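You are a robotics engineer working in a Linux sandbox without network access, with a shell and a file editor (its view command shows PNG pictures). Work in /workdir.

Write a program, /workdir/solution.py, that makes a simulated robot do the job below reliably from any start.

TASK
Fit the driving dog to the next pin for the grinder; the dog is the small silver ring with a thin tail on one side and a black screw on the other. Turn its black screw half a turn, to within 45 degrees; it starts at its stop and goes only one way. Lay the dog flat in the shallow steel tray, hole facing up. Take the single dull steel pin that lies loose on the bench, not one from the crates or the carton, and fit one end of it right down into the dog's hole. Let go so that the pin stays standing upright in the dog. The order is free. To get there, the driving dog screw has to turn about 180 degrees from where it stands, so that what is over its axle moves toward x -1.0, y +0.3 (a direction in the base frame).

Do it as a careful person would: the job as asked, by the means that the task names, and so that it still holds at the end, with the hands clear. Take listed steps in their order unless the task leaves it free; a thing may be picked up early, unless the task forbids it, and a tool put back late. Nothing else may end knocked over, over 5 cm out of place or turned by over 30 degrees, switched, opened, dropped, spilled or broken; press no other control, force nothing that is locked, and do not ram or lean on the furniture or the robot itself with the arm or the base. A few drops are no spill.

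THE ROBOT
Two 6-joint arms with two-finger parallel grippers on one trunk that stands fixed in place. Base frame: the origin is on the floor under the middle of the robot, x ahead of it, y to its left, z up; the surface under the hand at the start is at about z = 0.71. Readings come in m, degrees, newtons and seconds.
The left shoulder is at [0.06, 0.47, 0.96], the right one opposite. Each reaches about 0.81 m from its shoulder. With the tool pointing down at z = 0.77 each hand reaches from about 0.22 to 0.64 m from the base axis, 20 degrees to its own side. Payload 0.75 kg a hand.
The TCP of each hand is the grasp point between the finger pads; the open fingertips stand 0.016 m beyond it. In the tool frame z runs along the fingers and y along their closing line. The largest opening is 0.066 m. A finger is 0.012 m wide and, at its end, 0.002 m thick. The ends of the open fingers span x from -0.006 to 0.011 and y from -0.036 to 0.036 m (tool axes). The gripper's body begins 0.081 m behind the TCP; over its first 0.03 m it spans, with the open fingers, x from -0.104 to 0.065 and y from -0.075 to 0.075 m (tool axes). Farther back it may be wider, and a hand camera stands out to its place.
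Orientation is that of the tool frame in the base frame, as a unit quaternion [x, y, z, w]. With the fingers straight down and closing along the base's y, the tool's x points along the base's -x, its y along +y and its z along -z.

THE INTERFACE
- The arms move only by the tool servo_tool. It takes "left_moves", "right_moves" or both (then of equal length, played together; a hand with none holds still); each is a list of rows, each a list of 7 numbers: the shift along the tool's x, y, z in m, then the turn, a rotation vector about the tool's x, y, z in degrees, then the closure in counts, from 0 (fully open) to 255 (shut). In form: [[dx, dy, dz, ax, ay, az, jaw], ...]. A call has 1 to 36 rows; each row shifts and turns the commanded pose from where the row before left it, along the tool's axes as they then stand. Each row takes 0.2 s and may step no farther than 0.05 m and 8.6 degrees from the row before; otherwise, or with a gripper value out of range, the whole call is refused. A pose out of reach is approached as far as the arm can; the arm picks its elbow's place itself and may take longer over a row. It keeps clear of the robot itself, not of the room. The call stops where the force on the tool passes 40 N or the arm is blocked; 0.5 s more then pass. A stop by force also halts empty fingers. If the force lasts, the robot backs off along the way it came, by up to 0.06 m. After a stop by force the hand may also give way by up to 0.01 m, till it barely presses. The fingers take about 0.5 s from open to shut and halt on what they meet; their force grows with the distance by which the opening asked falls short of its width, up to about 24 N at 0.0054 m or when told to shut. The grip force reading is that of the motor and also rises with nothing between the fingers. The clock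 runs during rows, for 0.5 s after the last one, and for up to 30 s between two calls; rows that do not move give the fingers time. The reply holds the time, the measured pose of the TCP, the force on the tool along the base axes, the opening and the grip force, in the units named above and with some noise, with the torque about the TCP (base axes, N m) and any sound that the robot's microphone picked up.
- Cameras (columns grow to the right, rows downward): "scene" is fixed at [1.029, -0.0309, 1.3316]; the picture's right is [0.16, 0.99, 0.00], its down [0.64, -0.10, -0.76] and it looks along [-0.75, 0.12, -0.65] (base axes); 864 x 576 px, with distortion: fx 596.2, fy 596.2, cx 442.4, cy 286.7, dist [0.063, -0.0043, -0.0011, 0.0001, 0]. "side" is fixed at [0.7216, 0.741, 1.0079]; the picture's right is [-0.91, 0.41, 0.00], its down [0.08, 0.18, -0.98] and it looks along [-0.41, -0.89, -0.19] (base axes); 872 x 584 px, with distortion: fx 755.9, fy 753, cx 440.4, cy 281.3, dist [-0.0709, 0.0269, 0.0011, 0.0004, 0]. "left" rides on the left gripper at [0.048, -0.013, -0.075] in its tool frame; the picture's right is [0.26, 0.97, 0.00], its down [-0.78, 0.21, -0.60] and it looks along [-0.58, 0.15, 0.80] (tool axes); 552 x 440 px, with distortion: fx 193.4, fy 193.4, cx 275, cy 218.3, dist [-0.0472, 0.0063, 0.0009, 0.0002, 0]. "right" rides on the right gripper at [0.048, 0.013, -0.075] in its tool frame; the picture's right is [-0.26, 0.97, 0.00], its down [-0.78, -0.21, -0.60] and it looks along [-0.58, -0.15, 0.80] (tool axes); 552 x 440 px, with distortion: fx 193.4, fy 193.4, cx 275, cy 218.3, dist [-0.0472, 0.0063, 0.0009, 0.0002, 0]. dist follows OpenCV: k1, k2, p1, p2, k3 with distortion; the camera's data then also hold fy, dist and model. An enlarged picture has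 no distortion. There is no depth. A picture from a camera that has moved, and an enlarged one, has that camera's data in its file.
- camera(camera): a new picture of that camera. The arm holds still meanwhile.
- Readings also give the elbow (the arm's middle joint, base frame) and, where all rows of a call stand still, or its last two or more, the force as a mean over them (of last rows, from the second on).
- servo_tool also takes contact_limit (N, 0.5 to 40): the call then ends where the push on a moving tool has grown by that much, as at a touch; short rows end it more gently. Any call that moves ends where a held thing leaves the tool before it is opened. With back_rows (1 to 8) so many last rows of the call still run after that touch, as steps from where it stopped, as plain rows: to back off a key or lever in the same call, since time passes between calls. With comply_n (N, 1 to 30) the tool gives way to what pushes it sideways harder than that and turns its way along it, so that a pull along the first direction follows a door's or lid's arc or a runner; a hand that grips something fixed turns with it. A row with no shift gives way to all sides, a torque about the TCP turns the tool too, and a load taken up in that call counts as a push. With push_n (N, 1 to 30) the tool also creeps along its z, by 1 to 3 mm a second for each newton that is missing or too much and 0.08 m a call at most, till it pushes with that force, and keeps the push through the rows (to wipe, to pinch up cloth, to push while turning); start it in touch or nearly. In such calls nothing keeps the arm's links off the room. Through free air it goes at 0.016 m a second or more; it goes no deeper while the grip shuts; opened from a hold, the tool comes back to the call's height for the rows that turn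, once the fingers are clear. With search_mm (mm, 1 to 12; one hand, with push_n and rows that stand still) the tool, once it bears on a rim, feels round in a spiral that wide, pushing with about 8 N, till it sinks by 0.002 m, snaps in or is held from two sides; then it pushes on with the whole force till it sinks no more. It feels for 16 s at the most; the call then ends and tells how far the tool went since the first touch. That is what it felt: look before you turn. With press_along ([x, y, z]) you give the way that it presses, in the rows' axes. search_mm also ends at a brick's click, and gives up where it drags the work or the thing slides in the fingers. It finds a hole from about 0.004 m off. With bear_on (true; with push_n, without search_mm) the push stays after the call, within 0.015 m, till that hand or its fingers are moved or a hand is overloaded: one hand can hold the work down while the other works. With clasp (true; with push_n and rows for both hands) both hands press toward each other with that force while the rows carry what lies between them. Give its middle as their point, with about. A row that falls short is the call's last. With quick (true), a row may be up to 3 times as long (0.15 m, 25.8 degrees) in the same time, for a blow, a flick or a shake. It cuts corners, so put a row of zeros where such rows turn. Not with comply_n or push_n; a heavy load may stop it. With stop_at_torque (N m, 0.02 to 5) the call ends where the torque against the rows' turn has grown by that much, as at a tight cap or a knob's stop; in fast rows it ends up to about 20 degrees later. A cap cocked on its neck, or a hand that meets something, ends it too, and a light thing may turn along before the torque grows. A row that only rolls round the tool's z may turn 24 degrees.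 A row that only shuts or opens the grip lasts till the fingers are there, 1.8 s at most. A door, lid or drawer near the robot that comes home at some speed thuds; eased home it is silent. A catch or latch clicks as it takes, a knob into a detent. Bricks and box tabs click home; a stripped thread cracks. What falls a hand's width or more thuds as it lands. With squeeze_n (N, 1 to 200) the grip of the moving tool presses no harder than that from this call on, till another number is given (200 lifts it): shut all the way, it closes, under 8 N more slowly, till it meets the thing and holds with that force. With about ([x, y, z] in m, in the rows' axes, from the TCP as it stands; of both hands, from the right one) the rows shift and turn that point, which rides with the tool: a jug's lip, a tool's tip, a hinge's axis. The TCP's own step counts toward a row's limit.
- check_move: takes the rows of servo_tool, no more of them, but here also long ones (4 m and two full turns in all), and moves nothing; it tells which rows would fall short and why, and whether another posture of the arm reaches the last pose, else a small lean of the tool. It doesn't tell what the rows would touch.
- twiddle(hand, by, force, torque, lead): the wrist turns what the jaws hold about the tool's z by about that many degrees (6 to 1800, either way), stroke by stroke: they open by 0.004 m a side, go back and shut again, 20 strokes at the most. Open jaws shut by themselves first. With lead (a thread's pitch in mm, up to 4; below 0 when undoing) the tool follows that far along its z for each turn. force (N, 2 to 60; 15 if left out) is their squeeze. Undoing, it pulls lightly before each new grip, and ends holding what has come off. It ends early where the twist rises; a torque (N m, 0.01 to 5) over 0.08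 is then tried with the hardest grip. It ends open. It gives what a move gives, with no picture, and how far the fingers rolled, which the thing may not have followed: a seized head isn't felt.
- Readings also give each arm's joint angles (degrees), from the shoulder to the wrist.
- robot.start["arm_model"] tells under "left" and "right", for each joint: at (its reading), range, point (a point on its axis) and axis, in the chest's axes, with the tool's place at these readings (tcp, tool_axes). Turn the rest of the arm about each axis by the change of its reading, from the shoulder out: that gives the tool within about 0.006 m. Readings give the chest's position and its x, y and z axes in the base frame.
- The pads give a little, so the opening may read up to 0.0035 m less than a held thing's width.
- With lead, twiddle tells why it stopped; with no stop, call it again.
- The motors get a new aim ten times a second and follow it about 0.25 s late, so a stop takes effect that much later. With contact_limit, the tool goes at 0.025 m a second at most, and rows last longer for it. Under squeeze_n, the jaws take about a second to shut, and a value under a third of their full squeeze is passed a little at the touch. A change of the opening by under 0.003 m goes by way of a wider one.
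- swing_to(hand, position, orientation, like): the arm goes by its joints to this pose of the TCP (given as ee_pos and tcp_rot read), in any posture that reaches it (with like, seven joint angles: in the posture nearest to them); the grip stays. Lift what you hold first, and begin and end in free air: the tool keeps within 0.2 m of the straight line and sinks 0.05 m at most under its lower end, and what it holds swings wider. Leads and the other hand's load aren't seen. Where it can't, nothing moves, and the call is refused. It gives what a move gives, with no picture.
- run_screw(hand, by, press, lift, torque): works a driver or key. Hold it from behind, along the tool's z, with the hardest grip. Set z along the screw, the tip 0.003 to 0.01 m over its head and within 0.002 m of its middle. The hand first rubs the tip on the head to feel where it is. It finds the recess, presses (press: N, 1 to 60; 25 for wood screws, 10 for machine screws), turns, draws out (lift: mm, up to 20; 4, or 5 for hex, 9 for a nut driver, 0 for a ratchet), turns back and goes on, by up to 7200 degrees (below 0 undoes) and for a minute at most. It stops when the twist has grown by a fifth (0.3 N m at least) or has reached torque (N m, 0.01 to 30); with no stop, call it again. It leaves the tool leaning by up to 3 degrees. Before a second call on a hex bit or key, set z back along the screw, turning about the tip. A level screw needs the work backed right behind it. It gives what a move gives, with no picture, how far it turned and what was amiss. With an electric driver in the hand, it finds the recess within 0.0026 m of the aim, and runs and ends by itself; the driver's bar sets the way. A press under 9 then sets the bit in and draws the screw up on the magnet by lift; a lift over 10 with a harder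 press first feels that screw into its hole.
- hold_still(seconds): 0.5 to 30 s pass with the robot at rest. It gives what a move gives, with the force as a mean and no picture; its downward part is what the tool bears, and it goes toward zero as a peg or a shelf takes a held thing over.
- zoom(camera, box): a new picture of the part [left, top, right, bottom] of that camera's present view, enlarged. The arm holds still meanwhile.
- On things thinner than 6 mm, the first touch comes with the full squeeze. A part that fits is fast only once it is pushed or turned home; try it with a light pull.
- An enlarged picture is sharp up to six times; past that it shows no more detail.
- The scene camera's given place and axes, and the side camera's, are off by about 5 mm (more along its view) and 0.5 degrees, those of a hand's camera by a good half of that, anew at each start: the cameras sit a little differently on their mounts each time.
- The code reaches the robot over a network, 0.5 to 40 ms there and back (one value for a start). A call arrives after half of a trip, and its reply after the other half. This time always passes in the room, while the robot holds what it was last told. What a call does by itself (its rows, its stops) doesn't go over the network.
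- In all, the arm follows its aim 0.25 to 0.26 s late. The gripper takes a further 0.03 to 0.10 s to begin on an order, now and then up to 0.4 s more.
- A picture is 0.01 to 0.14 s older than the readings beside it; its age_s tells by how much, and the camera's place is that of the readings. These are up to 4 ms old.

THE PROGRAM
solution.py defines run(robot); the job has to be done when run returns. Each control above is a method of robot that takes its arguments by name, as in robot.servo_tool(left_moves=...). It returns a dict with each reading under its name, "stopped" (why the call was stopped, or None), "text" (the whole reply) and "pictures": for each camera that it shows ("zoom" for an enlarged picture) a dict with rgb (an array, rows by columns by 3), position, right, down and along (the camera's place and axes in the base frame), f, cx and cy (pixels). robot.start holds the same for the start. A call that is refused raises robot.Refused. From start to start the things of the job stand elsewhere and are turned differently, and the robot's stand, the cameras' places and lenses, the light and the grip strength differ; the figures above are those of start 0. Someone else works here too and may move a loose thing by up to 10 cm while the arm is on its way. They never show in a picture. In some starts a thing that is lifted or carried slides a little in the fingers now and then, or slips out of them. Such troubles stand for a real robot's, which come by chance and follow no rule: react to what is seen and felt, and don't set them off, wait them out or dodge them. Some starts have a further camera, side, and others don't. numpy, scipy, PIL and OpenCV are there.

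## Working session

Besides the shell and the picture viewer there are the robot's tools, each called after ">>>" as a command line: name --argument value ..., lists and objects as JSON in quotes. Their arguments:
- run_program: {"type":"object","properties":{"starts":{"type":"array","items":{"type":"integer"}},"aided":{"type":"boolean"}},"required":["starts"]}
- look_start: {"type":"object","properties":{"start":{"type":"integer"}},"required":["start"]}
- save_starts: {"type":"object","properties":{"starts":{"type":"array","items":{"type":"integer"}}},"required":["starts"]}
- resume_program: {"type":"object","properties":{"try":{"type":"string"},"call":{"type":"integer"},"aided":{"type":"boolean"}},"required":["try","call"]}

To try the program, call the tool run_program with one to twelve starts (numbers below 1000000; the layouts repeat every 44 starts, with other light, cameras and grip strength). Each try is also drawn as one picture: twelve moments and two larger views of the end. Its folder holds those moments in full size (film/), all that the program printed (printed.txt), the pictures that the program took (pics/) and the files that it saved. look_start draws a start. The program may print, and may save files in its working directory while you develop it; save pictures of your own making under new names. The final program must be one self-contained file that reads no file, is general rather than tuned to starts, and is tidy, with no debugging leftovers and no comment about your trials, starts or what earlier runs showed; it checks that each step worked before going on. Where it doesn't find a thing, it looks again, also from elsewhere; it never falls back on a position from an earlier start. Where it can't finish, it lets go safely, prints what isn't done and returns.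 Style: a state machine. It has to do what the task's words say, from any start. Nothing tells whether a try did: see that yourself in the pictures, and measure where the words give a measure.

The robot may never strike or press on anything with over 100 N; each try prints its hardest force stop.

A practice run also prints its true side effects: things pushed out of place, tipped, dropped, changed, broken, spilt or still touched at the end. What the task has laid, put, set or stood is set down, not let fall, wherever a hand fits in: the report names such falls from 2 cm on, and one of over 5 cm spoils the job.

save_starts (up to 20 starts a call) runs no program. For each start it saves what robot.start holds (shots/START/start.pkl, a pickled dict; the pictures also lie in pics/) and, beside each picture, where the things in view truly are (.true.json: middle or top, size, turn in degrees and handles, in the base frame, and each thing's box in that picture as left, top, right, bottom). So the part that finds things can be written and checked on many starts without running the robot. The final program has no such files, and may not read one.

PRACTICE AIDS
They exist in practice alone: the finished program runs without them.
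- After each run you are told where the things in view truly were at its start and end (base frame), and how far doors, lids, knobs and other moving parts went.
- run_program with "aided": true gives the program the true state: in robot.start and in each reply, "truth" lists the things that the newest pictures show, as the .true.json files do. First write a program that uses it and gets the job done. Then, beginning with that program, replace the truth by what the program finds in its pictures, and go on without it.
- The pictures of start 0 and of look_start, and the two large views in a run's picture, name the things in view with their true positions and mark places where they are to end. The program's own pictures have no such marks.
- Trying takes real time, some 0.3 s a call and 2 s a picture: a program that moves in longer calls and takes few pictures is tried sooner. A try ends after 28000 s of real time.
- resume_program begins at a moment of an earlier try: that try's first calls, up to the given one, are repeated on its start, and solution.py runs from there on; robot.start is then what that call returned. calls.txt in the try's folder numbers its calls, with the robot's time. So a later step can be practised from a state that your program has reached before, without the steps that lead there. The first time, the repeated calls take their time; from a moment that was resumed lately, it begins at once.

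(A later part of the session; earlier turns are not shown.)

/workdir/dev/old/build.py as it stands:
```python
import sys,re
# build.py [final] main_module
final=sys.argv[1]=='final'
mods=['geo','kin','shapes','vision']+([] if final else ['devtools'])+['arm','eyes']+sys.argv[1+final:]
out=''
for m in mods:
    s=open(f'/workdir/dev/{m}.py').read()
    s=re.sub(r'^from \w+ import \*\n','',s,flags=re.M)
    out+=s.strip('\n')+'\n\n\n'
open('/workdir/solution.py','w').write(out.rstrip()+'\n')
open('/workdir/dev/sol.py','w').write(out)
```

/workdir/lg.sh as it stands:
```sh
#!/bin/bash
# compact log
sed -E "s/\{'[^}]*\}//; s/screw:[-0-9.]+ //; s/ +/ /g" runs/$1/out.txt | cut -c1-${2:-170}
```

>>> resume_program --try "026_start40" --call 114 --aided true

```text
start 40: the program ran to its end; ended at 348 s after 78 calls; force stops 0; side effects: blank is still touched; picture: runs/033_start40/film.png
truly, at the start (base frame, m): driving dog screw middle [0.273, -0.061, 0.717], turned to 0.0 degrees (shut 0.0, open 450.0); driving dog middle [0.23, -0.048, 0.717], turned -16.0 degrees; steel tray top [0.494, -0.067, 0.713], turned 6.0 degrees; unground steel pin middle [0.375, -0.222, 0.716], turned 180.0 degrees; driving dog bore top [0.246, -0.053, 0.71], turned -36.0 degrees; red reject bin middle [0.58, -0.44, 0.772], turned -90.0 degrees; steel tray middle [0.494, -0.067, 0.722], turned 6.0 degrees; index card middle [0.69, -0.21, 0.711], turned -90.0 degrees; rubber stamp middle [0.7, -0.07, 0.749], turned 90.0 degrees; ink pad middle [0.77, -0.37, 0.718], turned 180.0 degrees
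truly, at the end (base frame, m): driving dog screw middle [0.5, -0.061, 0.721], turned to 178.6 degrees (shut 0.0, open 450.0); driving dog middle [0.458, -0.076, 0.721], turned 19.0 degrees; steel tray top [0.494, -0.067, 0.713], turned 5.0 degrees; unground steel pin middle [0.478, -0.065, 0.812], turned -137.0 degrees; driving dog bore top [0.473, -0.07, 0.714], turned -1.0 degrees; screw tip middle [0.483, -0.067, 0.721], slid to 0.0005 (shut 0.0, open 0.001); steel tray middle [0.494, -0.067, 0.722], turned 5.0 degrees; rubber stamp middle [0.7, -0.07, 0.749], turned 90.0 degrees; index card middle [0.69, -0.21, 0.711], turned -90.0 degrees; paint brush middle [0.81, -0.18, 0.718], turned -92.0 degrees; red reject bin middle [0.58, -0.44, 0.772], turned -90.0 degrees; ink pad middle [0.77, -0.37, 0.718], turned 180.0 degrees
truly, parts that move: driving dog screw turns from 0 (shut) to 450 (open) degrees: 0 at the start, 0 to 178.6 on the way, 178.6 at the end; screw tip slides from 0 (shut) to 1 (open) mm: 0.5 at the start, 0.5 to 0.5 on the way, 0.5 at the end
```

```bash
cd /workdir; r=$(ls runs | tail -1); echo $r; cat runs/$r/printed.txt | tail; ./lg.sh $r 600 | grep -E "^#"; cd dev; python3 build.py exp=exp7 ck=/workdir/runs/026_start0/ck/0094_ENTER.pkl
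```

```text
033_start40
# rel 90 e [0.38 1.14] tail [0.39 0.92] (-2.0 0.6 6.3) (-2.0 0.3 -0.4) (-2.0 1.2 -1.2) (-0.4 0.5 -2.6) (2.2 -0.3 -2.3) | (1.3 -0.8 -3.4) (0.6 0.8 -5.5) |
# (-0.1 -1.9 -3.9) (0.8 -2.5 -3.2) G(0.5 -1.5 -4.2) ; (-0.3 -1.6 -4.6) (-0.2 -3.3 -3.0) G(0.4 -2.7 -4.2) ; (0.2 -1.8 -4.5) (-2.0 -3.1 -3.4) G(-0.0 -3.7 -4.5) ; (-0.1 -2.3 -4.2) (-0.5 -2.2 -4.0) G(0.5 -3.1 -4.3) ; 0.724
# (0.1 -2.4 -4.4) (-0.8 -2.1 -4.6) G(0.9 -3.1 -4.0) ; (-0.7 -1.7 -4.3) (-0.6 -1.8 -3.8) G(0.5 -2.6 -4.3) ; (-0.4 -1.7 -4.4) (-0.1 -3.0 -2.7) G(0.4 -2.8 -4.4) ; (-0.4 -2.5 -4.4) (-0.5 -2.4 -4.4) G(-0.0 -3.1 -4.3) ; 0.724
# (0.1 -3.5 -3.1) (-1.8 -3.7 -3.0) G(1.6 1.2 -13.5) ; 0.715
# (-0.4 -1.1 -7.0) (-0.2 -2.2 -4.9) G(0.8 -3.5 -4.5) ; (-0.4 -2.2 -4.3) (-0.8 -2.4 -4.0) G(0.1 -3.3 -4.4) ; (-0.6 -1.8 -4.4) (-1.4 -4.5 -2.2) G(1.2 0.1 -13.2) (0.7 -0.8 -14.3) ; 0.714
# (-1.4 -1.3 -6.7) (-0.1 -1.8 -5.9) G(0.3 -3.8 -4.4) ; (-1.1 -2.9 -4.9) (-2.2 -2.6 -4.4) G(-0.9 -4.4 -4.5) ; (-1.2 -2.8 -4.8) (-1.9 -2.8 -4.6) G(-0.7 -4.8 -4.6) ; (-1.4 -3.1 -4.6) (-1.3 -3.0 -4.0) G(-0.2 -0.4 -13.0) (0.1 -3.5 -13.6) ; 0.715
# (-1.2 -2.1 -6.8) (-2.8 -2.2 -6.5) G(-0.7 -6.2 -4.2) ; (-0.3 -3.8 -4.0) (-0.5 -2.7 -4.9) G(-0.3 -0.6 -12.6) (0.0 -3.0 -13.4) ; 0.715
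```

>>> resume_program --try "026_start0" --call 94 --aided true

```text
start 0: the program ran to its end; ended at 217 s after 18 calls; force stops 0; side effects: blank is still touched; picture: runs/034_start0/film.png
truly, at the start (base frame, m): driving dog screw middle [0.35, 0.061, 0.717], turned to 0.0 degrees (shut 0.0, open 450.0); driving dog middle [0.337, 0.018, 0.717], turned 73.0 degrees; steel tray top [0.58, 0.113, 0.713], turned -35.0 degrees; unground steel pin middle [0.289, -0.187, 0.716], turned -151.0 degrees; driving dog bore top [0.342, 0.034, 0.71], turned 53.0 degrees; steel tray middle [0.58, 0.113, 0.722], turned -35.0 degrees; rubber stamp middle [0.75, -0.07, 0.749], turned 90.0 degrees; index card middle [0.74, -0.21, 0.711], turned -90.0 degrees; red reject bin middle [0.63, -0.44, 0.772], turned -90.0 degrees
truly, at the end (base frame, m): driving dog screw middle [0.557, 0.091, 0.721], turned to 180.6 degrees (shut 0.0, open 450.0); driving dog middle [0.528, 0.125, 0.721], turned -50.0 degrees; steel tray top [0.58, 0.113, 0.713], turned -35.0 degrees; unground steel pin middle [0.533, 0.121, 0.809], turned -9.0 degrees; driving dog bore top [0.539, 0.113, 0.714], turned -70.0 degrees; screw tip middle [0.545, 0.105, 0.721], slid to 0.0005 (shut 0.0, open 0.001); steel tray middle [0.58, 0.113, 0.722], turned -35.0 degrees; rubber stamp middle [0.75, -0.07, 0.749], turned 90.0 degrees; comparator plunger middle [0.861, 0.13, 0.879], slid to -0.0 (shut 0.0, open 0.005); comparator arm middle [0.92, 0.13, 0.867], turned to 100.0 degrees (shut 0.0, open 100.0); index card middle [0.74, -0.21, 0.711], turned -90.0 degrees
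truly, parts that move: driving dog screw turns from 0 (shut) to 450 (open) degrees: 0 at the start, 0 to 180.6 on the way, 180.6 at the end; comparator plunger slides from 0 (shut) to 5 (open) mm: -0 at the start, -0 to -0 on the way, -0 at the end; comparator arm turns from 0 (shut) to 100 (open) degrees: 100 at the start, 100 to 100 on the way, 100 at the end; screw tip slides from 0 (shut) to 1 (open) mm: 0.5 at the start, 0.5 to 0.5 on the way, 0.5 at the end
```

```bash
cd /workdir; r=$(ls runs | tail -1); echo $r; cat runs/$r/printed.txt | tail; ./lg.sh $r 600 | grep -E "^#"
```

```text
034_start0
# rel 90 e [0.78 0.91] tail [ 0.9 -0.44] (-2.7 2.0 3.3) (-2.5 -0.1 2.9) (-1.8 0.0 0.8) (-0.8 -0.9 2.0) (0.8 -1.1 0.3) | (-0.1 -1.0 2.9) (1.3 -2.2 4.7) |
# (-2.4 -0.8 1.3) G(4.4 -5.8 0.4) ; 0.728
```

```bash
cd /workdir/dev; wc -l *.py; cat build.py; cat job.py
```

```text
   177 arm.py
    97 arm0.py
    29 build.py
    53 dbg.py
   113 devtools.py
    47 exp1.py
    85 exp2.py
    16 exp3.py
    34 exp4.py
    54 exp5.py
    62 exp6.py
    58 exp7.py
   231 eyes.py
    87 geo.py
   365 job.py
    87 kin.py
   250 plan.py
   173 shapes.py
  1784 sol.py
    16 t1.py
     7 t10.py
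    13 t11.py
    34 t12.py
    28 t13.py
    12 t14.py
    24 t15.py
    17 t16.py
    25 t2.py
    18 t3.py
    16 t4.py
    24 t5.py
    25 t6.py
    17 t7.py
    15 t8.py
    11 t9.py
    62 tplan.py
   232 vision.py
    12 vw.py
  4410 total
"""build.py [final] [stop=STATE] [ck=FILE] [exp=MODULE]"""
import sys,re,base64,zlib,ast
final='final' in sys.argv
opt=dict(a.split('=') for a in sys.argv[1:] if '=' in a)
mods=['geo','kin','shapes','vision']+([] if final else ['devtools'])+['arm','eyes','plan','job']+([opt['exp']] if 'exp' in opt else [])
out='';imports=set()
for m in mods:
    s=open(f'/workdir/dev/{m}.py').read()
    s=re.sub(r'^from \w+ import \*\n','',s,flags=re.M)
    if final:
        imports|=set(re.findall(r'^(?:from|import) .*$',s,flags=re.M))
        s=re.sub(r'^(?:from|import) .*\n','',s,flags=re.M)
        s=re.sub(r'^ *(trace|show|report|record)\(.*\n','',s,flags=re.M)
        s=re.sub(r'^.*# dev\n','',s,flags=re.M)
    out+=s.strip('\n')+'\n\n\n'
if final:
    third=sorted((i for i in imports if re.search('cv2|numpy|scipy',i)),key=lambda i:(i[0]=='f',i))
    std=sorted(imports-set(third),key=lambda i:(i[0]=='f',i))
    out=open('/workdir/dev/head.txt').read()+'\n'+'\n'.join(std)+'\n\n'+'\n'.join(third)+'\n\n'+out
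    ast.parse(out)
else:
    open('/workdir/dev/sol.py','w').write(out)
    out+='def run(robot):\n    _dev.update(robot=_Counted(robot), stop=%r)\n'%opt.get('stop')
    if 'ck' in opt:
        out+='    import base64, zlib\n    job, state = _restore(zlib.decompress(base64.b64decode(%r)))\n'%base64.b64encode(zlib.compress(open(opt['ck'],'rb').read()))
    else:
        out+='    job, state = Job(_dev["robot"]), State.PREPARE\n'
    out+='    with suppress(StopIteration):\n        '+('experiment(job, state)' if 'exp' in opt else 'job.run(state)')+'\n'
open('/workdir/solution.py','w').write(out.rstrip()+'\n')
from plan import *
from contextlib import suppress
from enum import Enum

# --------------------------------------------------------------------------- the job

State = Enum("State", "PREPARE SURVEY CHOOSE REACH GRIP SET_ASIDE OFFER_SCREW TURN_SCREW LAY_DOG AIM_PIN ENTER SEAT "
                      "RELEASE INSPECT FINISH RECOVER GIVE_UP DONE")


class Job:
    """The state machine. Each state is the method of its name and returns the next state."""

    HALF_TURN = 180
    PARK = np.array([10., 5, 85, 0, 85, 0])
    MOST_SETBACKS, MOST_STEPS = 14, 150

    def __init__(self, robot):
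        self.arms = {side: Arm(robot, side) for side in ("left", "right")}
        self.arms["left"].partner, self.arms["right"].partner = self.arms["right"], self.arms["left"]
        self.world = World(self.arms, View.of(robot.start["pictures"]["scene"]))
        self.eyes = Eyes(robot, self.arms, self.world)
        self.planner = Planner(self.arms, self.world)
        self.troubles = (Setback, robot.Refused)
        self.turned, self.entries, self.pin_stands = 0.0, 0, False
        self.pick = self.bearing = self.target = None

    def run(self, state=State.PREPARE):
        steps, setbacks = 0, 0
        while state is not State.DONE:
            steps += 1
            if steps > self.MOST_STEPS or setbacks > self.MOST_SETBACKS:
                state = State.GIVE_UP
            report(self, state)
            try:
                state = getattr(self, state.name.lower())()
            except self.troubles as trouble:
                print(f"{state.name}: {trouble}")
                trace("SETBACK", trouble)
                state, setbacks = State.RECOVER, setbacks + 1

    # What is known

    @property
    def holder(self):
        return next((arm for arm in self.arms.values() if arm.load), None)

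    @property
    def screw_turned(self):
        return self.turned > self.HALF_TURN - 15

    @property
    def dog_laid(self):
        return DOG in self.world.resting and self.world.in_tray(apply(self.world.resting[DOG], DOG.core), 0.004)

    @property
    def wanted(self):
        return PIN if self.screw_turned and self.dog_laid else DOG

    @property
    def missing(self):
        loads = [arm.load for arm in self.arms.values()]
        return [model for model in (TRAY, DOG, PIN) if model not in self.world.resting and model not in loads]

    @property
    def depth(self):
        """How far the held pin's lower end is below the mouth of the hole."""
        return (self.target - apply(self.holder.held, PIN.HALF * EX))[2]

    # Shared steps

    def travel(self, arm, joints):
        if abs(joints - arm.joints).max() > 2:
            arm.anchor()
            arm.land(self.planner.route(arm, joints), 0.7 if arm.load else 1.0)
            trace("   travel", arm.side, joints, "miss", arm.joints - joints)
        if abs(joints - arm.joints).max() > 20:
            raise Setback(f"the {arm.side} arm did not arrive")

    def park(self, *arms):
        for arm in arms:
            if not arm.load:
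                self.travel(arm, self.PARK)

    def watch(self, arm, target, elevation):
        """Bring an empty hand's camera to bear on a point, if that can be done."""
        viewpoint = None if arm.load else self.planner.viewpoint(arm, target, elevation)
        if viewpoint:
            self.travel(arm, viewpoint.joints)
        return bool(viewpoint)

    def lookouts(self):
        """The cameras to search with: first as they stand, then with the arms out of the way, then from close by."""
        yield from ("scene", "left", "right")
        self.park(*self.arms.values())
        yield "scene"
        for x, y in ((0.4, 0.1), (0.55, 0.25), (0.6, -0.05), (0.32, 0.3)):
            for arm in self.arms.values():
                self.park(arm.partner)
                if self.watch(arm, np.array([x, y * np.sign(arm.chain.shoulder[1]), self.world.bench]), 65):
                    yield arm.side

    def confirm(self, model, *cameras):
        if not any(self.eyes.look(camera, model) for camera in cameras):
            self.world.forget(model)
            raise Setback(f"the {model.name} doesn't show where it was")

    def check_load(self, arm):
        """See how the load now sits in the fingers."""
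        fit = self.eyes.examine(arm.side, arm.load, arm.held, 3, 3)
        if fit:
            grasp = inv(arm.pose) @ fit.pose
            arm.grasp = squared(grasp) if arm.load is PIN else grasp

    def put_down(self, arm, place):
        model = arm.load
        self.check_load(arm)
        arm.settle(raised(place, 0.008) @ inv(arm.grasp), 0.0015)
        self.check_load(arm)
        arm.line(raised(place, -0.0015) @ inv(arm.grasp), free=False)
        trace("   put", offset(arm.held, place))
        self.world.assume(model, self.world.lying(model, arm.held), 4)
        arm.withdraw(0.08)
        self.confirm(model, arm.side, "scene")

    def over_hole(self, height, aside=0.0):
        return upright(self.target + aside + height * EZ, self.bearing) @ inv(self.holder.grasp)

    # States

    def prepare(self):
        for arm in self.arms.values():
            self.eyes.fit_mount(arm)
        return State.SURVEY

    def survey(self):
        if not self.missing:
            return State.CHOOSE
        for camera in self.lookouts():
            self.eyes.find(camera, self.missing)
            if not self.missing:
                for arm in self.arms.values():
                    if arm.aim is None:
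                        self.eyes.look(arm.side, TRAY)
                return State.CHOOSE
        raise Setback("not found: " + ", ".join(model.name for model in self.missing))

    def choose(self):
        if not self.holder:
            return State.REACH
        if self.holder.load is not self.wanted or not self.pick.working:
            return State.SET_ASIDE
        if self.wanted is PIN:
            return State.AIM_PIN
        return State.LAY_DOG if self.screw_turned else State.OFFER_SCREW

    def reach(self):
        self.pick = pick = self.planner.pick(self.wanted)
        if not pick:
            model = self.wanted
            self.world.forget(model)
            raise Setback(f"no hand can take the {model.name} where it lies")
        trace("   pick", pick.arm.side, pick.model.name, pick.working, round(pick.cost, 1), pick.joints, pick.grip[:3, 2], 1000 * pick.grip[:3, 3])
        self.park(pick.arm.partner)
        self.travel(pick.arm, pick.joints)
        self.confirm(pick.model, pick.arm.side)
        return State.GRIP

    def grip(self):
        arm, model = self.pick.arm, self.pick.model
        planned = self.world.resting[model] @ self.pick.grip
        cost, joints = self.planner.picking(arm, model, planned[None])
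        if np.isinf(cost[0]) or abs(joints[0] - arm.joints).max() > 40:
            return State.REACH
        arm.set_opening(model.WIDTH + SPARE)
        arm.settle(approach(planned)[1], 0.002)
        self.confirm(model, arm.side)
        lying = self.world.resting[model]
        if gap(lying @ self.pick.grip, planned)[0] > 0.005:
            return State.GRIP
        arm.settle(lying @ self.pick.grip, tries=3)
        trace("   at", offset(arm.pose, lying @ self.pick.grip))
        arm.set_opening(0)
        del self.world.resting[model]
        if not arm.grips(model.WIDTH):
            raise Setback(f"the fingers shut to {arm.opening:.4f} m, which isn't the {model.name}'s width")
        self.world.vacated.append((model, lying))
        grasp = inv(arm.pose) @ lying
        arm.load, arm.grasp = model, squared(grasp) if model is PIN else grasp
        arm.line(raised(arm.pose, LIFT))
        self.check_load(arm)
        return State.CHOOSE

    def set_aside(self):
        arm = self.holder
        onward = self.planner.onward(arm.load) if arm.load is self.wanted else [0, 0]
        spot = self.planner.put(arm, *self.planner.spots(arm.load, onward))
        if not spot:
            raise Setback(f"no place to put the {arm.load.name} down")
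        self.park(arm.partner)
        self.travel(arm, spot[1])
        self.put_down(arm, spot[0])
        return State.CHOOSE

    def offer_screw(self):
        meeting = self.planner.meeting(self.holder, self.HALF_TURN - self.turned)
        if not meeting:
            return State.SET_ASIDE
        self.park(self.holder.partner)
        self.travel(self.holder, meeting.joints)
        self.check_load(self.holder)
        trace("   meeting", 1000 * self.holder.held[:3, 3], self.holder.held[:3, 0])
        return State.TURN_SCREW

    def turn_screw(self):
        holder, turner = self.holder, self.holder.partner
        dog, degrees = holder.held, self.HALF_TURN - self.turned
        cost, joints, rolls = self.planner.turning(turner, dog[None], degrees)
        best = cheapest(cost[0], joints[0])
        if not best:
            raise Setback("the free hand can't reach the screw")
        roll = rolls[best.index]
        self.travel(turner, best.joints)
        for scatter, stance, opening in (((18, 3), on_screw(roll + 90, 0.02), WIDEST), ((3, 1.5), on_screw(roll, 0.02), 0.035),
                                         ((2, 0.2), on_screw(roll), 0.035), ((1, 0.2), on_screw(roll), 0)):
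            fit = self.eyes.examine(turner.side, DOG, dog, *scatter)
            if fit:
                dog = fit.pose
            elif turner.opening > 0.05:
                raise Setback("the free hand's camera doesn't show the screw")
            turner.settle(dog @ stance, 0.0015 if opening else 0.0007)
            turner.set_opening(opening)
        if not turner.grips(2 * DOG.HEAD):
            raise Setback("the fingers missed the screw's head")
        for share in (0.25, 0.5, 0.75, 1):
            before = inv(holder.pose) @ turner.pose
            try:
                turner.line(dog @ on_screw(roll + share * degrees), free=False)
            finally:
                if holder.grips(DOG.WIDTH):
                    self.turned += rotvec(inv(before) @ inv(holder.pose) @ turner.pose)[2]
            trace("   turned", round(self.turned, 1), turner.opening, holder.opening, truth_text(turner.reply.get("truth")))
            if not turner.grips(2 * DOG.HEAD):
                raise Setback("the fingers came off the screw's head")
        turner.withdraw(0.05)
        return State.CHOOSE

    def lay_dog(self):
        arm = self.holder
        self.park(arm.partner)
        self.check_load(arm)
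        berth = self.planner.put(arm, *self.planner.berths())
        if not berth:
            return State.SET_ASIDE
        within_tray = inv(self.world.resting[TRAY]) @ berth[0]
        trace("   berth", 1000 * within_tray[:3, 3], heading(within_tray[:3, 0]))
        self.travel(arm, berth[1])
        self.confirm(TRAY, arm.side, "scene")
        berth = self.planner.put(arm, (self.world.resting[TRAY] @ within_tray)[None], 0)
        if not berth or abs(berth[1] - arm.joints).max() > 20:
            return State.LAY_DOG
        arm.line(raised(berth[0], 0.03) @ inv(arm.grasp))
        self.put_down(arm, berth[0])
        return State.CHOOSE

    def aim_pin(self):
        arm, hole = self.holder, self.world.hole
        cost, joints, bearings = self.planner.inserting(arm, hole[None], arm.grasp[None])
        best = cheapest(cost[0, :, 0], joints[0, :, 0])
        if not best:
            return State.SET_ASIDE
        self.park(arm.partner)
        self.travel(arm, best.joints)
        self.watch(arm.partner, hole, 38)
        self.confirm(TRAY, arm.partner.side, "scene", arm.side)
        self.confirm(DOG, arm.partner.side, "scene", arm.side)
        if np.linalg.norm(self.world.hole - hole) > 0.015 or not self.dog_laid:
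            return State.CHOOSE
        self.check_load(arm)
        self.bearing, self.target = bearings[0][best.index], self.world.hole
        return State.ENTER

    def enter(self):
        arm = self.holder
        for _ in range(4):
            arm.settle(self.over_hole(0.013), 0.002)
            gauged = self.eyes.gauge(arm.held, PIN.HALF)
            if not gauged:
                raise Setback("no camera shows the pin over the dog")
            (place, axis), tip = gauged, apply(arm.held, PIN.HALF * EX)
            self.target = tip - place
            arm.grasp = inv(arm.pose) @ swing(arm.held[:3, 0], axis, tip) @ arm.held
            if np.linalg.norm(place[:2]) < 0.0025 and place[2] > 0.008 and angle(axis, -EZ) < 1.5:
                break
        phase, self.entries = 2.4 * self.entries, self.entries + 1
        aside = min(0.0003 * (self.entries // 2), 0.0012) * np.array([np.cos(phase), np.sin(phase), 0])
        outward = unit((self.target - arm.chain.shoulder) * (1, 1, 0))
        arm.settle(self.over_hole(0.004, aside + 0.001 * outward), 0.0015)
        tip = apply(arm.grasp, PIN.HALF * EX)
        arm.creep(tip, self.target + aside)
        arm.dip(tip, 0.0022 - self.depth)
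        trace("   dipped", 1000 * (apply(arm.held, PIN.HALF * EX) - self.target), truth_text(arm.reply.get("truth")))
        if self.depth > 0.0008:
            return State.SEAT
        arm.line(raised(arm.pose, 0.012))
        return State.ENTER

    def seat(self):
        """Wiggle the pin down, bearing away from the screw, whose tip stands into the hole."""
        arm, stalls = self.holder, 0
        for step in range(20):
            before = self.depth
            if before > 2 * DOG.REST - 0.0005 or (before > 0.0115 and stalls > 1):
                return State.RELEASE
            urge = min(1 + stalls / 2, 3)
            aside = 0.0007 * np.array([np.cos(2.4 * step), np.sin(2.4 * step), 0]) - 0.001 * urge * self.world.resting[DOG][:3, 0]
            arm.line(self.over_hole(-before - 0.0035 * urge, aside), free=False)
            stalls = stalls + 1 if self.depth < before + 0.0005 else 0
            trace("      seat", 1000 * (apply(arm.held, PIN.HALF * EX) - self.target), truth_text(arm.reply.get("truth")))
        arm.line(raised(arm.pose, self.depth + 0.012))
        return State.ENTER

    def release(self):
        self.world.assume(PIN, upright(self.world.hole - 2 * DOG.REST * EZ, self.bearing), 0)
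        self.holder.withdraw(0.05)
        return State.INSPECT

    def inspect(self):
        gauged = self.eyes.gauge(self.world.resting[PIN], -PIN.HALF)
        if not gauged:
            self.world.forget(PIN)
            raise Setback("the pin doesn't show standing in the dog")
        self.pin_stands = True
        return State.FINISH

    def finish(self):
        self.park(self.pick.arm.partner, self.pick.arm)
        print(f"Done: the screw is turned by {self.turned:.0f} degrees and the pin stands in the dog, in the tray.")
        return State.DONE

    def recover(self):
        for arm in self.arms.values():
            if arm.load and arm.opening < 0.004:
                arm.load = None
        for arm in self.arms.values():
            if not arm.load and arm.jaw:
                arm.withdraw(0.04)
        return State.FINISH if self.pin_stands else State.SURVEY

    def give_up(self):
        with suppress(*self.troubles):
            self.recover()
        with suppress(*self.troubles):
            if self.holder:
                self.set_aside()
        with suppress(*self.troubles):
            self.park(*self.arms.values())
        left = {"turning the screw": self.screw_turned, "laying the dog in the tray": self.dog_laid,
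                "standing the pin in the dog": self.pin_stands}
        print("Stopped. Not done:", ", ".join(step for step, done in left.items() if not done) or "parking the arms")
        return State.DONE


def run(robot):
    Job(robot).run()
```

```bash
cd /workdir/dev; cat arm.py; cat exp7.py; cat kin.py; cat geo.py
```

```text
from vision import *

# --------------------------------------------------------------------------- arms

WIDEST = 0.066


class Setback(Exception):
    """A step did not work out; the state machine takes stock and goes on from what it finds."""


class Arm:
    """Moves one soft arm. A joint sags under weight, slides when its aim leads by enough, and only creeps short of that."""

    LEAD = np.array([0.15, 1.1, 0.33, 0.15, 0.25, 0.08])
    CREEP = np.array([7, 45, 10, 15, 12, 60])
    HULL = np.vstack([corners((-0.03, 0.03), np.linspace(-0.078, 0.078, 5), (-0.072, -0.1)),
                      corners([0.065], (-0.028, 0.028), (-0.068, -0.1)), corners((-0.07, -0.106), (-0.027, 0.027), [-0.082]),
                      corners([-0.125], (-0.027, 0.027), (-0.11, -0.14))])

    def __init__(self, robot, side):
        self.robot, self.side = robot, side
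        self.chain = Chain(robot.start["arm_model"][side], np.array(robot.start["chest position"]))
        self.trim = np.array([0.08, 0, 0, 0, 0, 0.05])
        self.jaw = 0
        self.partner = self.aim = self.load = self.grasp = None
        self.read(robot.start)
        self.mount = inv(self.pose) @ View.of(robot.start["pictures"][side]).frame

    @property
    def pose(self):
        return self.chain.forward(self.joints)

    @property
    def held(self):
        return self.pose @ self.grasp

    def as_read(self, joints):
        return self.chain.forward(joints - self.chain.bias)

    def grips(self, width):
        return -0.004 < self.opening - width < 0.003

    def body(self, poses, opening, laden=False):
        """Points on fingers, hand and forearm for each tool pose, and the margin that each needs."""
        parts = [(Fingers(opening).skin(), 0.003), (self.HULL, 0.014), (np.outer((-0.13, -0.165, -0.2), EZ), 0.055)]
        if laden and self.load:
            parts.append((apply(self.grasp, self.load.core), 0.009))
        hand = apply_each(poses, np.vstack([points for points, _ in parts]).astype(np.float32))
        wrist = hand[..., -1:, :]
        forearm = wrist + np.arange(0.05, 0.26, 0.05)[:, None] * unit(self.chain.shoulder - wrist)
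        margins = [margin for points, margin in parts for _ in points] + [0.045] * forearm.shape[-2]
        return np.concatenate([hand, forearm.astype(np.float32)], -2), np.array(margins, np.float32)

    def boxes(self):
        """The room that hand and forearm now take up."""
        T, places, _ = self.chain.frames(self.joints)
        half = self.opening / 2 + 0.02
        hand = [Solid.box((-0.02, 0.02), (-half, half), (-0.07, 0.016)), Solid.box((-0.03, 0.065), (-0.078, 0.078), (-0.11, -0.068)),
                Solid.box((-0.125, 0), (-0.027, 0.027), (-0.14, -0.08)), Solid.box((-0.05, 0.05), (-0.05, 0.05), (-0.25, -0.1))]
        forearm = Solid.box((0, self.chain.fore), (-0.05, 0.05), (-0.05, 0.05))
        return [box.moved(T) for box in hand] + [forearm.moved(pose(places[2]) @ swing(EX, places[4] - places[2]))]

    def read(self, reply):
        joints = np.array(reply[self.side + "_joint angles"], float)[Chain.MOVING]
        J = self.chain.jacobian(joints)[:3]
        finer = 1000 * (reply[self.side + "_ee_pos"] - self.as_read(joints)[:3, 3])
        self.joints = joints + J.T @ np.linalg.solve(J @ J.T + np.eye(3), finer)
        self.opening = reply[self.side + "_opening"]
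        self.reply = reply  # dev

    def call(self, control, **arguments):
        reply = control(**arguments)
        self.read(reply)
        self.partner.read(reply)
        if reply["stopped"]:
            self.aim = None
            raise Setback(f"the {self.side} arm was stopped: {reply['stopped']}")
        for arm in (self, self.partner):
            if arm.load and arm.opening < 0.004:
                raise Setback(f"the {arm.load.name} has left the {arm.side} hand")

    def anchor(self):
        """Rows only add to the commanded pose, so give it a known value."""
        aim = self.slack(self.joints)
        T = self.as_read(aim)
        self.call(self.robot.swing_to, hand=self.side, position=T[:3, 3].tolist(),
                  orientation=Rotation.from_matrix(T[:3, :3]).as_quat().tolist())
        self.aim = aim

    def slack(self, joints):
        """The aim at which the motors just carry the arm and its load at these joints."""
        T, places, axes = self.chain.frames(joints)
        elbow, hand, tip = (-np.cross(axes, p - places)[:, 2] for p in (places[2], apply(T, (-0.01, 0, -0.1)), T[:3, 3]))
        sag = elbow * (0, 1.7, 0, 0, 0, 0) + hand * (0, 2.5, 0.8, 4, 0.8, 0)
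        return joints + self.trim - sag - tip * (0, 0.3, 0.25, 1, 0.6, 0) * (self.load.WEIGHT if self.load else 0)

    def play(self, stations, pace=1.0):
        """Lead the aim through joint stations."""
        if self.aim is None:
            self.anchor()
        rows, aim, last = [], self.aim, self.as_read(self.aim)
        for station in stations:
            change = station - aim
            sweep = np.array([gap(self.as_read(aim + s * change), self.as_read(aim + (s + 0.2) * change))
                              for s in (0, 0.4, 0.8)]).max(axis=0) * 5
            count = int(max(sweep[0] / 0.03, sweep[1] / 6.5, abs(change).max() / 8) / pace) + 1
            for s in np.arange(1, count + 1) / count:
                here = self.as_read(aim + s * change)
                step, last = inv(last) @ here, here
                rows.append([float(v) for v in (*step[:3, 3], *rotvec(step))] + [self.jaw])
            aim = station
        self.aim = None
        for first in range(0, len(rows), 36):
            self.call(self.robot.servo_tool, **{self.side + "_moves": rows[first:first + 36]})
        self.aim = aim

    def land(self, stations, pace=1.0, free=True):
        """Go through joint stations, leading each joint by its friction, and rest at the last with slack joints."""
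        aims, before = [], self.joints
        for station in stations:
            aims.append(self.slack(station) + self.LEAD * np.clip((station - before) / 0.08, -1, 1))
            before = station
        self.play(aims + [aims[-1]] * 2 + [self.slack(before)], pace)
        if free:
            self.trim += np.clip(before - self.joints, -0.5, 0.5) * (0.1, 0.4, 0.2, 0.1, 0.15, 0.05)

    def line(self, T, free=True):
        """Move straight to a pose. Only a move through free air tells how the joints need trimming."""
        start, joints, stations = self.pose, self.joints, []
        distance, degrees = gap(start, T)
        count = int(max(distance / 0.012, degrees / 4)) + 1
        for s in np.r_[[0.25] * int(distance > 0.004), 1:count + 1] / count:
            joints = self.chain.follow(blend(start, T, s), joints)
            stations.append(joints)
        if self.chain.room(np.array(stations)).min() < min(-0.5, self.chain.room(self.joints) - 0.1):
            raise Setback(f"the {self.side} arm can't reach")
        self.land(stations, 0.6, free)

    def settle(self, T, within=0.001, tries=4):
        for _ in range(tries):
            self.line(T)
            if gap(self.pose, T)[0] < within:
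                break

    def creep(self, point, target):
        """Creep till the shoulder alone would lower a point, given in the tool's frame, onto a target."""
        drive = self.LEAD * (1, 0, 1, 0, 0.7, 0)
        for _ in range(25):
            place = apply(self.pose, point)
            J = self.chain.jacobian(self.joints, place)[:3]
            landing = np.eye(3)[:2] - np.outer(J[:2, 1] / J[2, 1], EZ)
            miss = landing @ (target - place) * 1000
            if np.linalg.norm(miss) < 0.2:
                break
            effort = np.linalg.pinv(landing @ J * drive / self.CREEP) @ miss
            seconds = np.clip(abs(effort).max(), 0.7, 2.5)
            lead = drive * effort / max(seconds, abs(effort).max())
            self.trim += 0.06 * lead
            self.play([self.slack(self.joints) + lead] * round((seconds - 0.5) / 0.2))
        trace("   crept", _, miss, self.trim)

    def dip(self, point, depth):
        """Lower a point by the shoulder alone; friction holds the other joints where they are."""
        rate = self.chain.jacobian(self.joints, apply(self.pose, point))[2, 1]
        self.play([self.slack(self.joints) + (0, self.LEAD[1] - 1000 * depth / rate, 0, 0, 0, 0)] * 4)

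    def set_opening(self, width):
        self.jaw = int(np.clip(round(255 * (1 - width / WIDEST)), 0, 255))
        self.play([self.slack(self.joints) if self.aim is None else self.aim] * 3)

    def withdraw(self, distance):
        """Let go, back off along the fingers and open wide."""
        self.load = None
        self.set_opening(self.opening + 0.016)
        self.line(backed(self.pose, distance))
        self.set_opening(WIDEST)
def experiment(job, state):
    arm = job.holder
    def tip(): return apply(arm.held, PIN.HALF * EX)
    def aimed():
        for _ in range(4):
            arm.settle(job.over_hole(0.013), 0.002)
            (place, axis), t = job.eyes.gauge(arm.held, PIN.HALF), tip()
            job.target = t - place
            arm.grasp = inv(arm.pose) @ swing(arm.held[:3, 0], axis, t) @ arm.held
            if np.linalg.norm(place[:2]) < 0.004 and place[2] > 0.008 and angle(axis, -EZ) < 1.5:
                break
    def up():
        arm.line(raised(arm.pose, job.depth + 0.012)); job.eyes.look(arm.partner.side, DOG)
    job.eyes.look(arm.side, DOG); job.target = job.world.hole
    rng = np.random.default_rng(1)
    for rel in (90,):
        u = turn((job.bearing + rel) * EZ)[:3, 0]; v = np.cross(EZ, u)
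        def now(): return "(%.1f %.1f %.1f)" % tuple(np.array([u, v, EZ]) @ (1000 * (tip() - t0)))
        def at(foot, tilt): return turn(tilt * v, foot) @ upright(foot, job.bearing) @ inv(arm.grasp)
        aimed(); t0 = job.target
        if np.isinf(job.planner.rate(arm, np.array([[at(t0, 0), at(t0 - 0.005 * EZ, 14)]]), PIN.WIDTH, job.planner.obstacles(PIN, DOG))[0][0]):
            trace("# skip", rel); continue
        a = rng.uniform(0, 7); e = 0.0012 * np.array([np.cos(a), np.sin(a), 0])
        aim = t0 + e
        tail = -job.world.resting[DOG][:3, 0]
        arm.settle(at(aim - 0.003 * u + 0.006 * EZ, 14)); log = [now()]
        for ahead, aside, depth in np.array([(-3, 0, 1.5), (-1.5, 0.7, 2.5), (-0.3, -0.7, 3.5), (1, 0, 4.5)]) / 1000:
            arm.line(at(aim + ahead * u + aside * v - depth * EZ, 14), free=False); log.append(now())
        log.append("|")
        for tilt in (7, 0):
            arm.line(at(aim - 0.005 * EZ, tilt), free=False); log.append(now())
        log.append("|")
        trace("# rel", rel, "e", 1000 * np.array([e @ u, e @ v]), "tail", np.array([tail @ u, tail @ v]), *log)
        for again in range(6):
            log = []
            home = t0
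            def go(toward, depth):
                arm.line(at(home + toward * tail - depth * EZ, 0), free=False); log.append(now())
            def glide(*path):
                joints, stations = arm.joints, []
                for toward, depth in path:
                    joints = arm.chain.follow(at(home + (toward * tail - depth * EZ) / 1000, 0), joints); stations.append(joints)
                arm.land(stations, free=False); log.append("G" + now())
            for step in range(4):
                go(-0.003, 0.002)
                if job.depth > 0.003: go(-0.003, 0.002)
                x, d = 1000 * (tip() - home) @ tail, 1000 * job.depth
                glide(*[(x + k, d + 0.15 * k + 0.17 * k * k) for k in range(1, 9)])
                before = 0.004
                while job.depth > before + 0.001 and job.depth < 0.0133:
                    before = job.depth
                    go((tip() - home) @ tail + 0.001, before + 0.004)
                log.append(";")
                if job.depth > 0.0133 or job.depth < 0.001: break
            trace("#   ", *log, truth_text(arm.reply.get("truth"))[-5:])
            if job.depth < 0.001: break
        job.target = tip() * (1, 1, 0) + job.target[2] * EZ
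        up()
from geo import *
import math

# --------------------------------------------------------------------------- kinematics


class Chain:
    """One arm: waist, shoulder, elbow and a three-axis wrist. The bias is what the joints truly add to their readings."""

    TOOL = np.array([[0., 0, 1], [0, 1, 0], [-1, 0, 0]])
    MOVING = [0, 1, 3, 4, 5, 6]

    def __init__(self, model, chest):
        point = np.array(model["point"]) + chest
        upper = point[3] - point[1]
        self.shoulder = point[1]
        self.upper = np.linalg.norm(upper)
        self.crook = angle(upper, EZ) * np.sign(np.cross(EZ, upper) @ model["axis"][1]) - model["at"][1]
        self.fore = np.linalg.norm(point[5] - point[3])
        self.hand = np.linalg.norm(np.array(model["tcp"]) + chest - point[5])
        mirror = np.sign(model["axis"][0][2])
        self.sign = np.array([mirror, 1, 1, mirror, 1, mirror])
        self.low, self.high = np.array(model["range"])[self.MOVING].T
        self.bias = np.zeros(6)

    def frames(self, joints):
        """The tool's pose, and each joint's place and axis."""
        q = (joints + self.bias) * self.sign + (0, self.crook - 90, -self.crook, 0, 0, 0)
        R, place, places, axes = np.eye(3), self.shoulder, [], []
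        for value, axis, link in zip(np.radians(q), (EZ, EY, EY, EX, EY, EX), (0, self.upper, self.fore, 0, 0, self.hand)):
            places.append(place)
            axes.append(R @ axis)
            R = R @ cv2.Rodrigues(value * axis)[0]
            place = place + link * R[:, 0]
        return pose(place, R @ self.TOOL), np.array(places), np.array(axes) * self.sign[:, None]

    def forward(self, joints):
        return self.frames(joints)[0]

    def jacobian(self, joints, point=None):
        """Millimetres and degrees of a point on the tool for a degree of each joint."""
        T, places, axes = self.frames(joints)
        levers = (T[:3, 3] if point is None else point) - places
        return np.vstack([1000 * np.radians(np.cross(axes, levers).T), axes.T])

    def inverse(self, T):
        """Both wrist postures for each tool pose, whatever the joints' ranges; too far a pose gets a straight elbow."""
        x, y, z = np.moveaxis(T[..., :3, 3] - self.hand * T[..., :3, 2] - self.shoulder, -1, 0)
        span = np.sqrt(x * x + y * y + z * z)
        cosine = np.clip((span ** 2 - self.upper ** 2 - self.fore ** 2) / (2 * self.upper * self.fore), -1, 1)
        waist, bend = np.arctan2(y, x), np.arccos(cosine)
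        lean = np.arccos(z / span) - np.arctan2(self.fore * np.sin(bend), self.upper + self.fore * cosine)
        cw, sw, cf, sf = np.cos(waist), np.sin(waist), np.cos(lean + bend), np.sin(lean + bend)
        forearm = np.array([[cw * sf, sw * sf, cf], [-sw, cw, 0 * cw], [-cw * cf, -sw * cf, sf]])
        W = np.einsum("ij...,...jk->ik...", forearm, T[..., :3, :3] @ self.TOOL.T)
        wrist = [np.arctan2(W[1, 0], -W[2, 0]), np.arccos(np.clip(W[0, 0], -1, 1)), np.arctan2(W[0, 1], W[0, 2])]
        q = np.degrees(np.stack([waist, lean, bend] + wrist, -1)) + (0, -self.crook, self.crook, 0, 0, 0)
        flipped = q * (1, 1, 1, 1, -1, 1) + (0, 0, 0, 180, 0, 180)
        return wrap(np.stack([q, flipped], -2) * self.sign - self.bias)

    def room(self, joints):
        """Degrees left to the nearest end of a range; a nearly straight elbow and a folded wrist count as ends."""
        ends = np.minimum(joints - self.low, self.high - joints).min(axis=-1)
        return np.min([ends, (joints[..., 2] - self.crook - 8) / 3, 102 - abs(joints[..., 4])], axis=0)

    def follow(self, T, joints):
        """The joints near the given ones that come closest to a pose."""
        q = joints.copy()
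        for _ in range(12):
            miss, J = offset(self.forward(q), T), self.jacobian(q)
            step = np.linalg.solve(J.T @ J + 0.002 * np.eye(6), J.T @ miss + 0.002 * (joints - q))
            q = q + step * min(1, 12 / max(abs(step).max(), 1e-9))
            if abs(step).max() < 0.005:
                break
        return q

    def carry(self, place, joints):
        """The joints that bring the tool toward a place while the wrist stays as it is."""
        q = joints.copy()
        for _ in range(6):
            miss, J = 1000 * (place - self.forward(q)[:3, 3]), self.jacobian(q)[:3, :3]
            step = np.linalg.solve(J.T @ J + 0.3 * np.eye(3), J.T @ miss)
            q[:3] += step * min(1, 20 / max(abs(step).max(), 1e-9))
            q[2] = max(q[2], min(joints[2], self.crook + 20))
            if abs(step).max() < 0.2:
                break
        return q
import numpy as np
import cv2
from scipy.spatial.transform import Rotation

# --------------------------------------------------------------------------- geometry

EX, EY, EZ = np.eye(3)


def unit(v):
    v = np.asarray(v, float)
    return v / np.maximum(np.linalg.norm(v, axis=-1, keepdims=True), 1e-12)


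def pose(position=(0, 0, 0), axes=None):
    T = np.eye(4)
    T[:3, 3] = position
    if axes is not None:
        T[:3, :3] = axes
    return T


def turn(degrees, about=(0, 0, 0)):
    """The turn by a rotation vector, in degrees, about a point."""
    R = cv2.Rodrigues(np.radians(np.asarray(degrees, float)))[0]
    return pose(about - R @ about, R)


def inv(T):
    return pose(-T[:3, :3].T @ T[:3, 3], T[:3, :3].T)


def apply(T, points):
    return np.asarray(points) @ T[:3, :3].T + T[:3, 3]


def apply_each(poses, points):
    return points @ np.swapaxes(poses[..., :3, :3], -1, -2) + poses[..., None, :3, 3]


def rotvec(T):
    return Rotation.from_matrix(T[:3, :3]).as_rotvec(degrees=True)


def gap(A, B):
    """Distance (m) and angle (degrees) between two poses."""
    return np.linalg.norm(A[:3, 3] - B[:3, 3]), np.linalg.norm(rotvec(inv(A) @ B))


def offset(A, B):
    """The shift (mm) and the turn (degrees) from A to B, along the base axes."""
    return np.r_[1000 * (B[:3, 3] - A[:3, 3]), rotvec(B @ inv(A))]


def blend(A, B, s):
    T = A @ turn(s * rotvec(inv(A) @ B))
    T[:3, 3] = A[:3, 3] + s * (B[:3, 3] - A[:3, 3])
    return T


def angle(a, b):
    return np.degrees(np.arccos(np.clip(unit(a) @ unit(b), -1, 1)))


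def swing(a, b, about=(0, 0, 0)):
    """The shortest turn that takes direction a to direction b."""
    return turn(unit(np.cross(a, b)) * angle(a, b), about)


def flat(x, y, z, yaw):
    return pose((x, y, z)) @ turn(yaw * EZ)


def heading(v):
    return np.degrees(np.arctan2(v[1], v[0]))


def raised(T, height):
    return pose(height * EZ) @ T


def backed(T, distance):
    return T @ pose(-distance * EZ)


def wrap(degrees):
    return (degrees + 180) % 360 - 180
```

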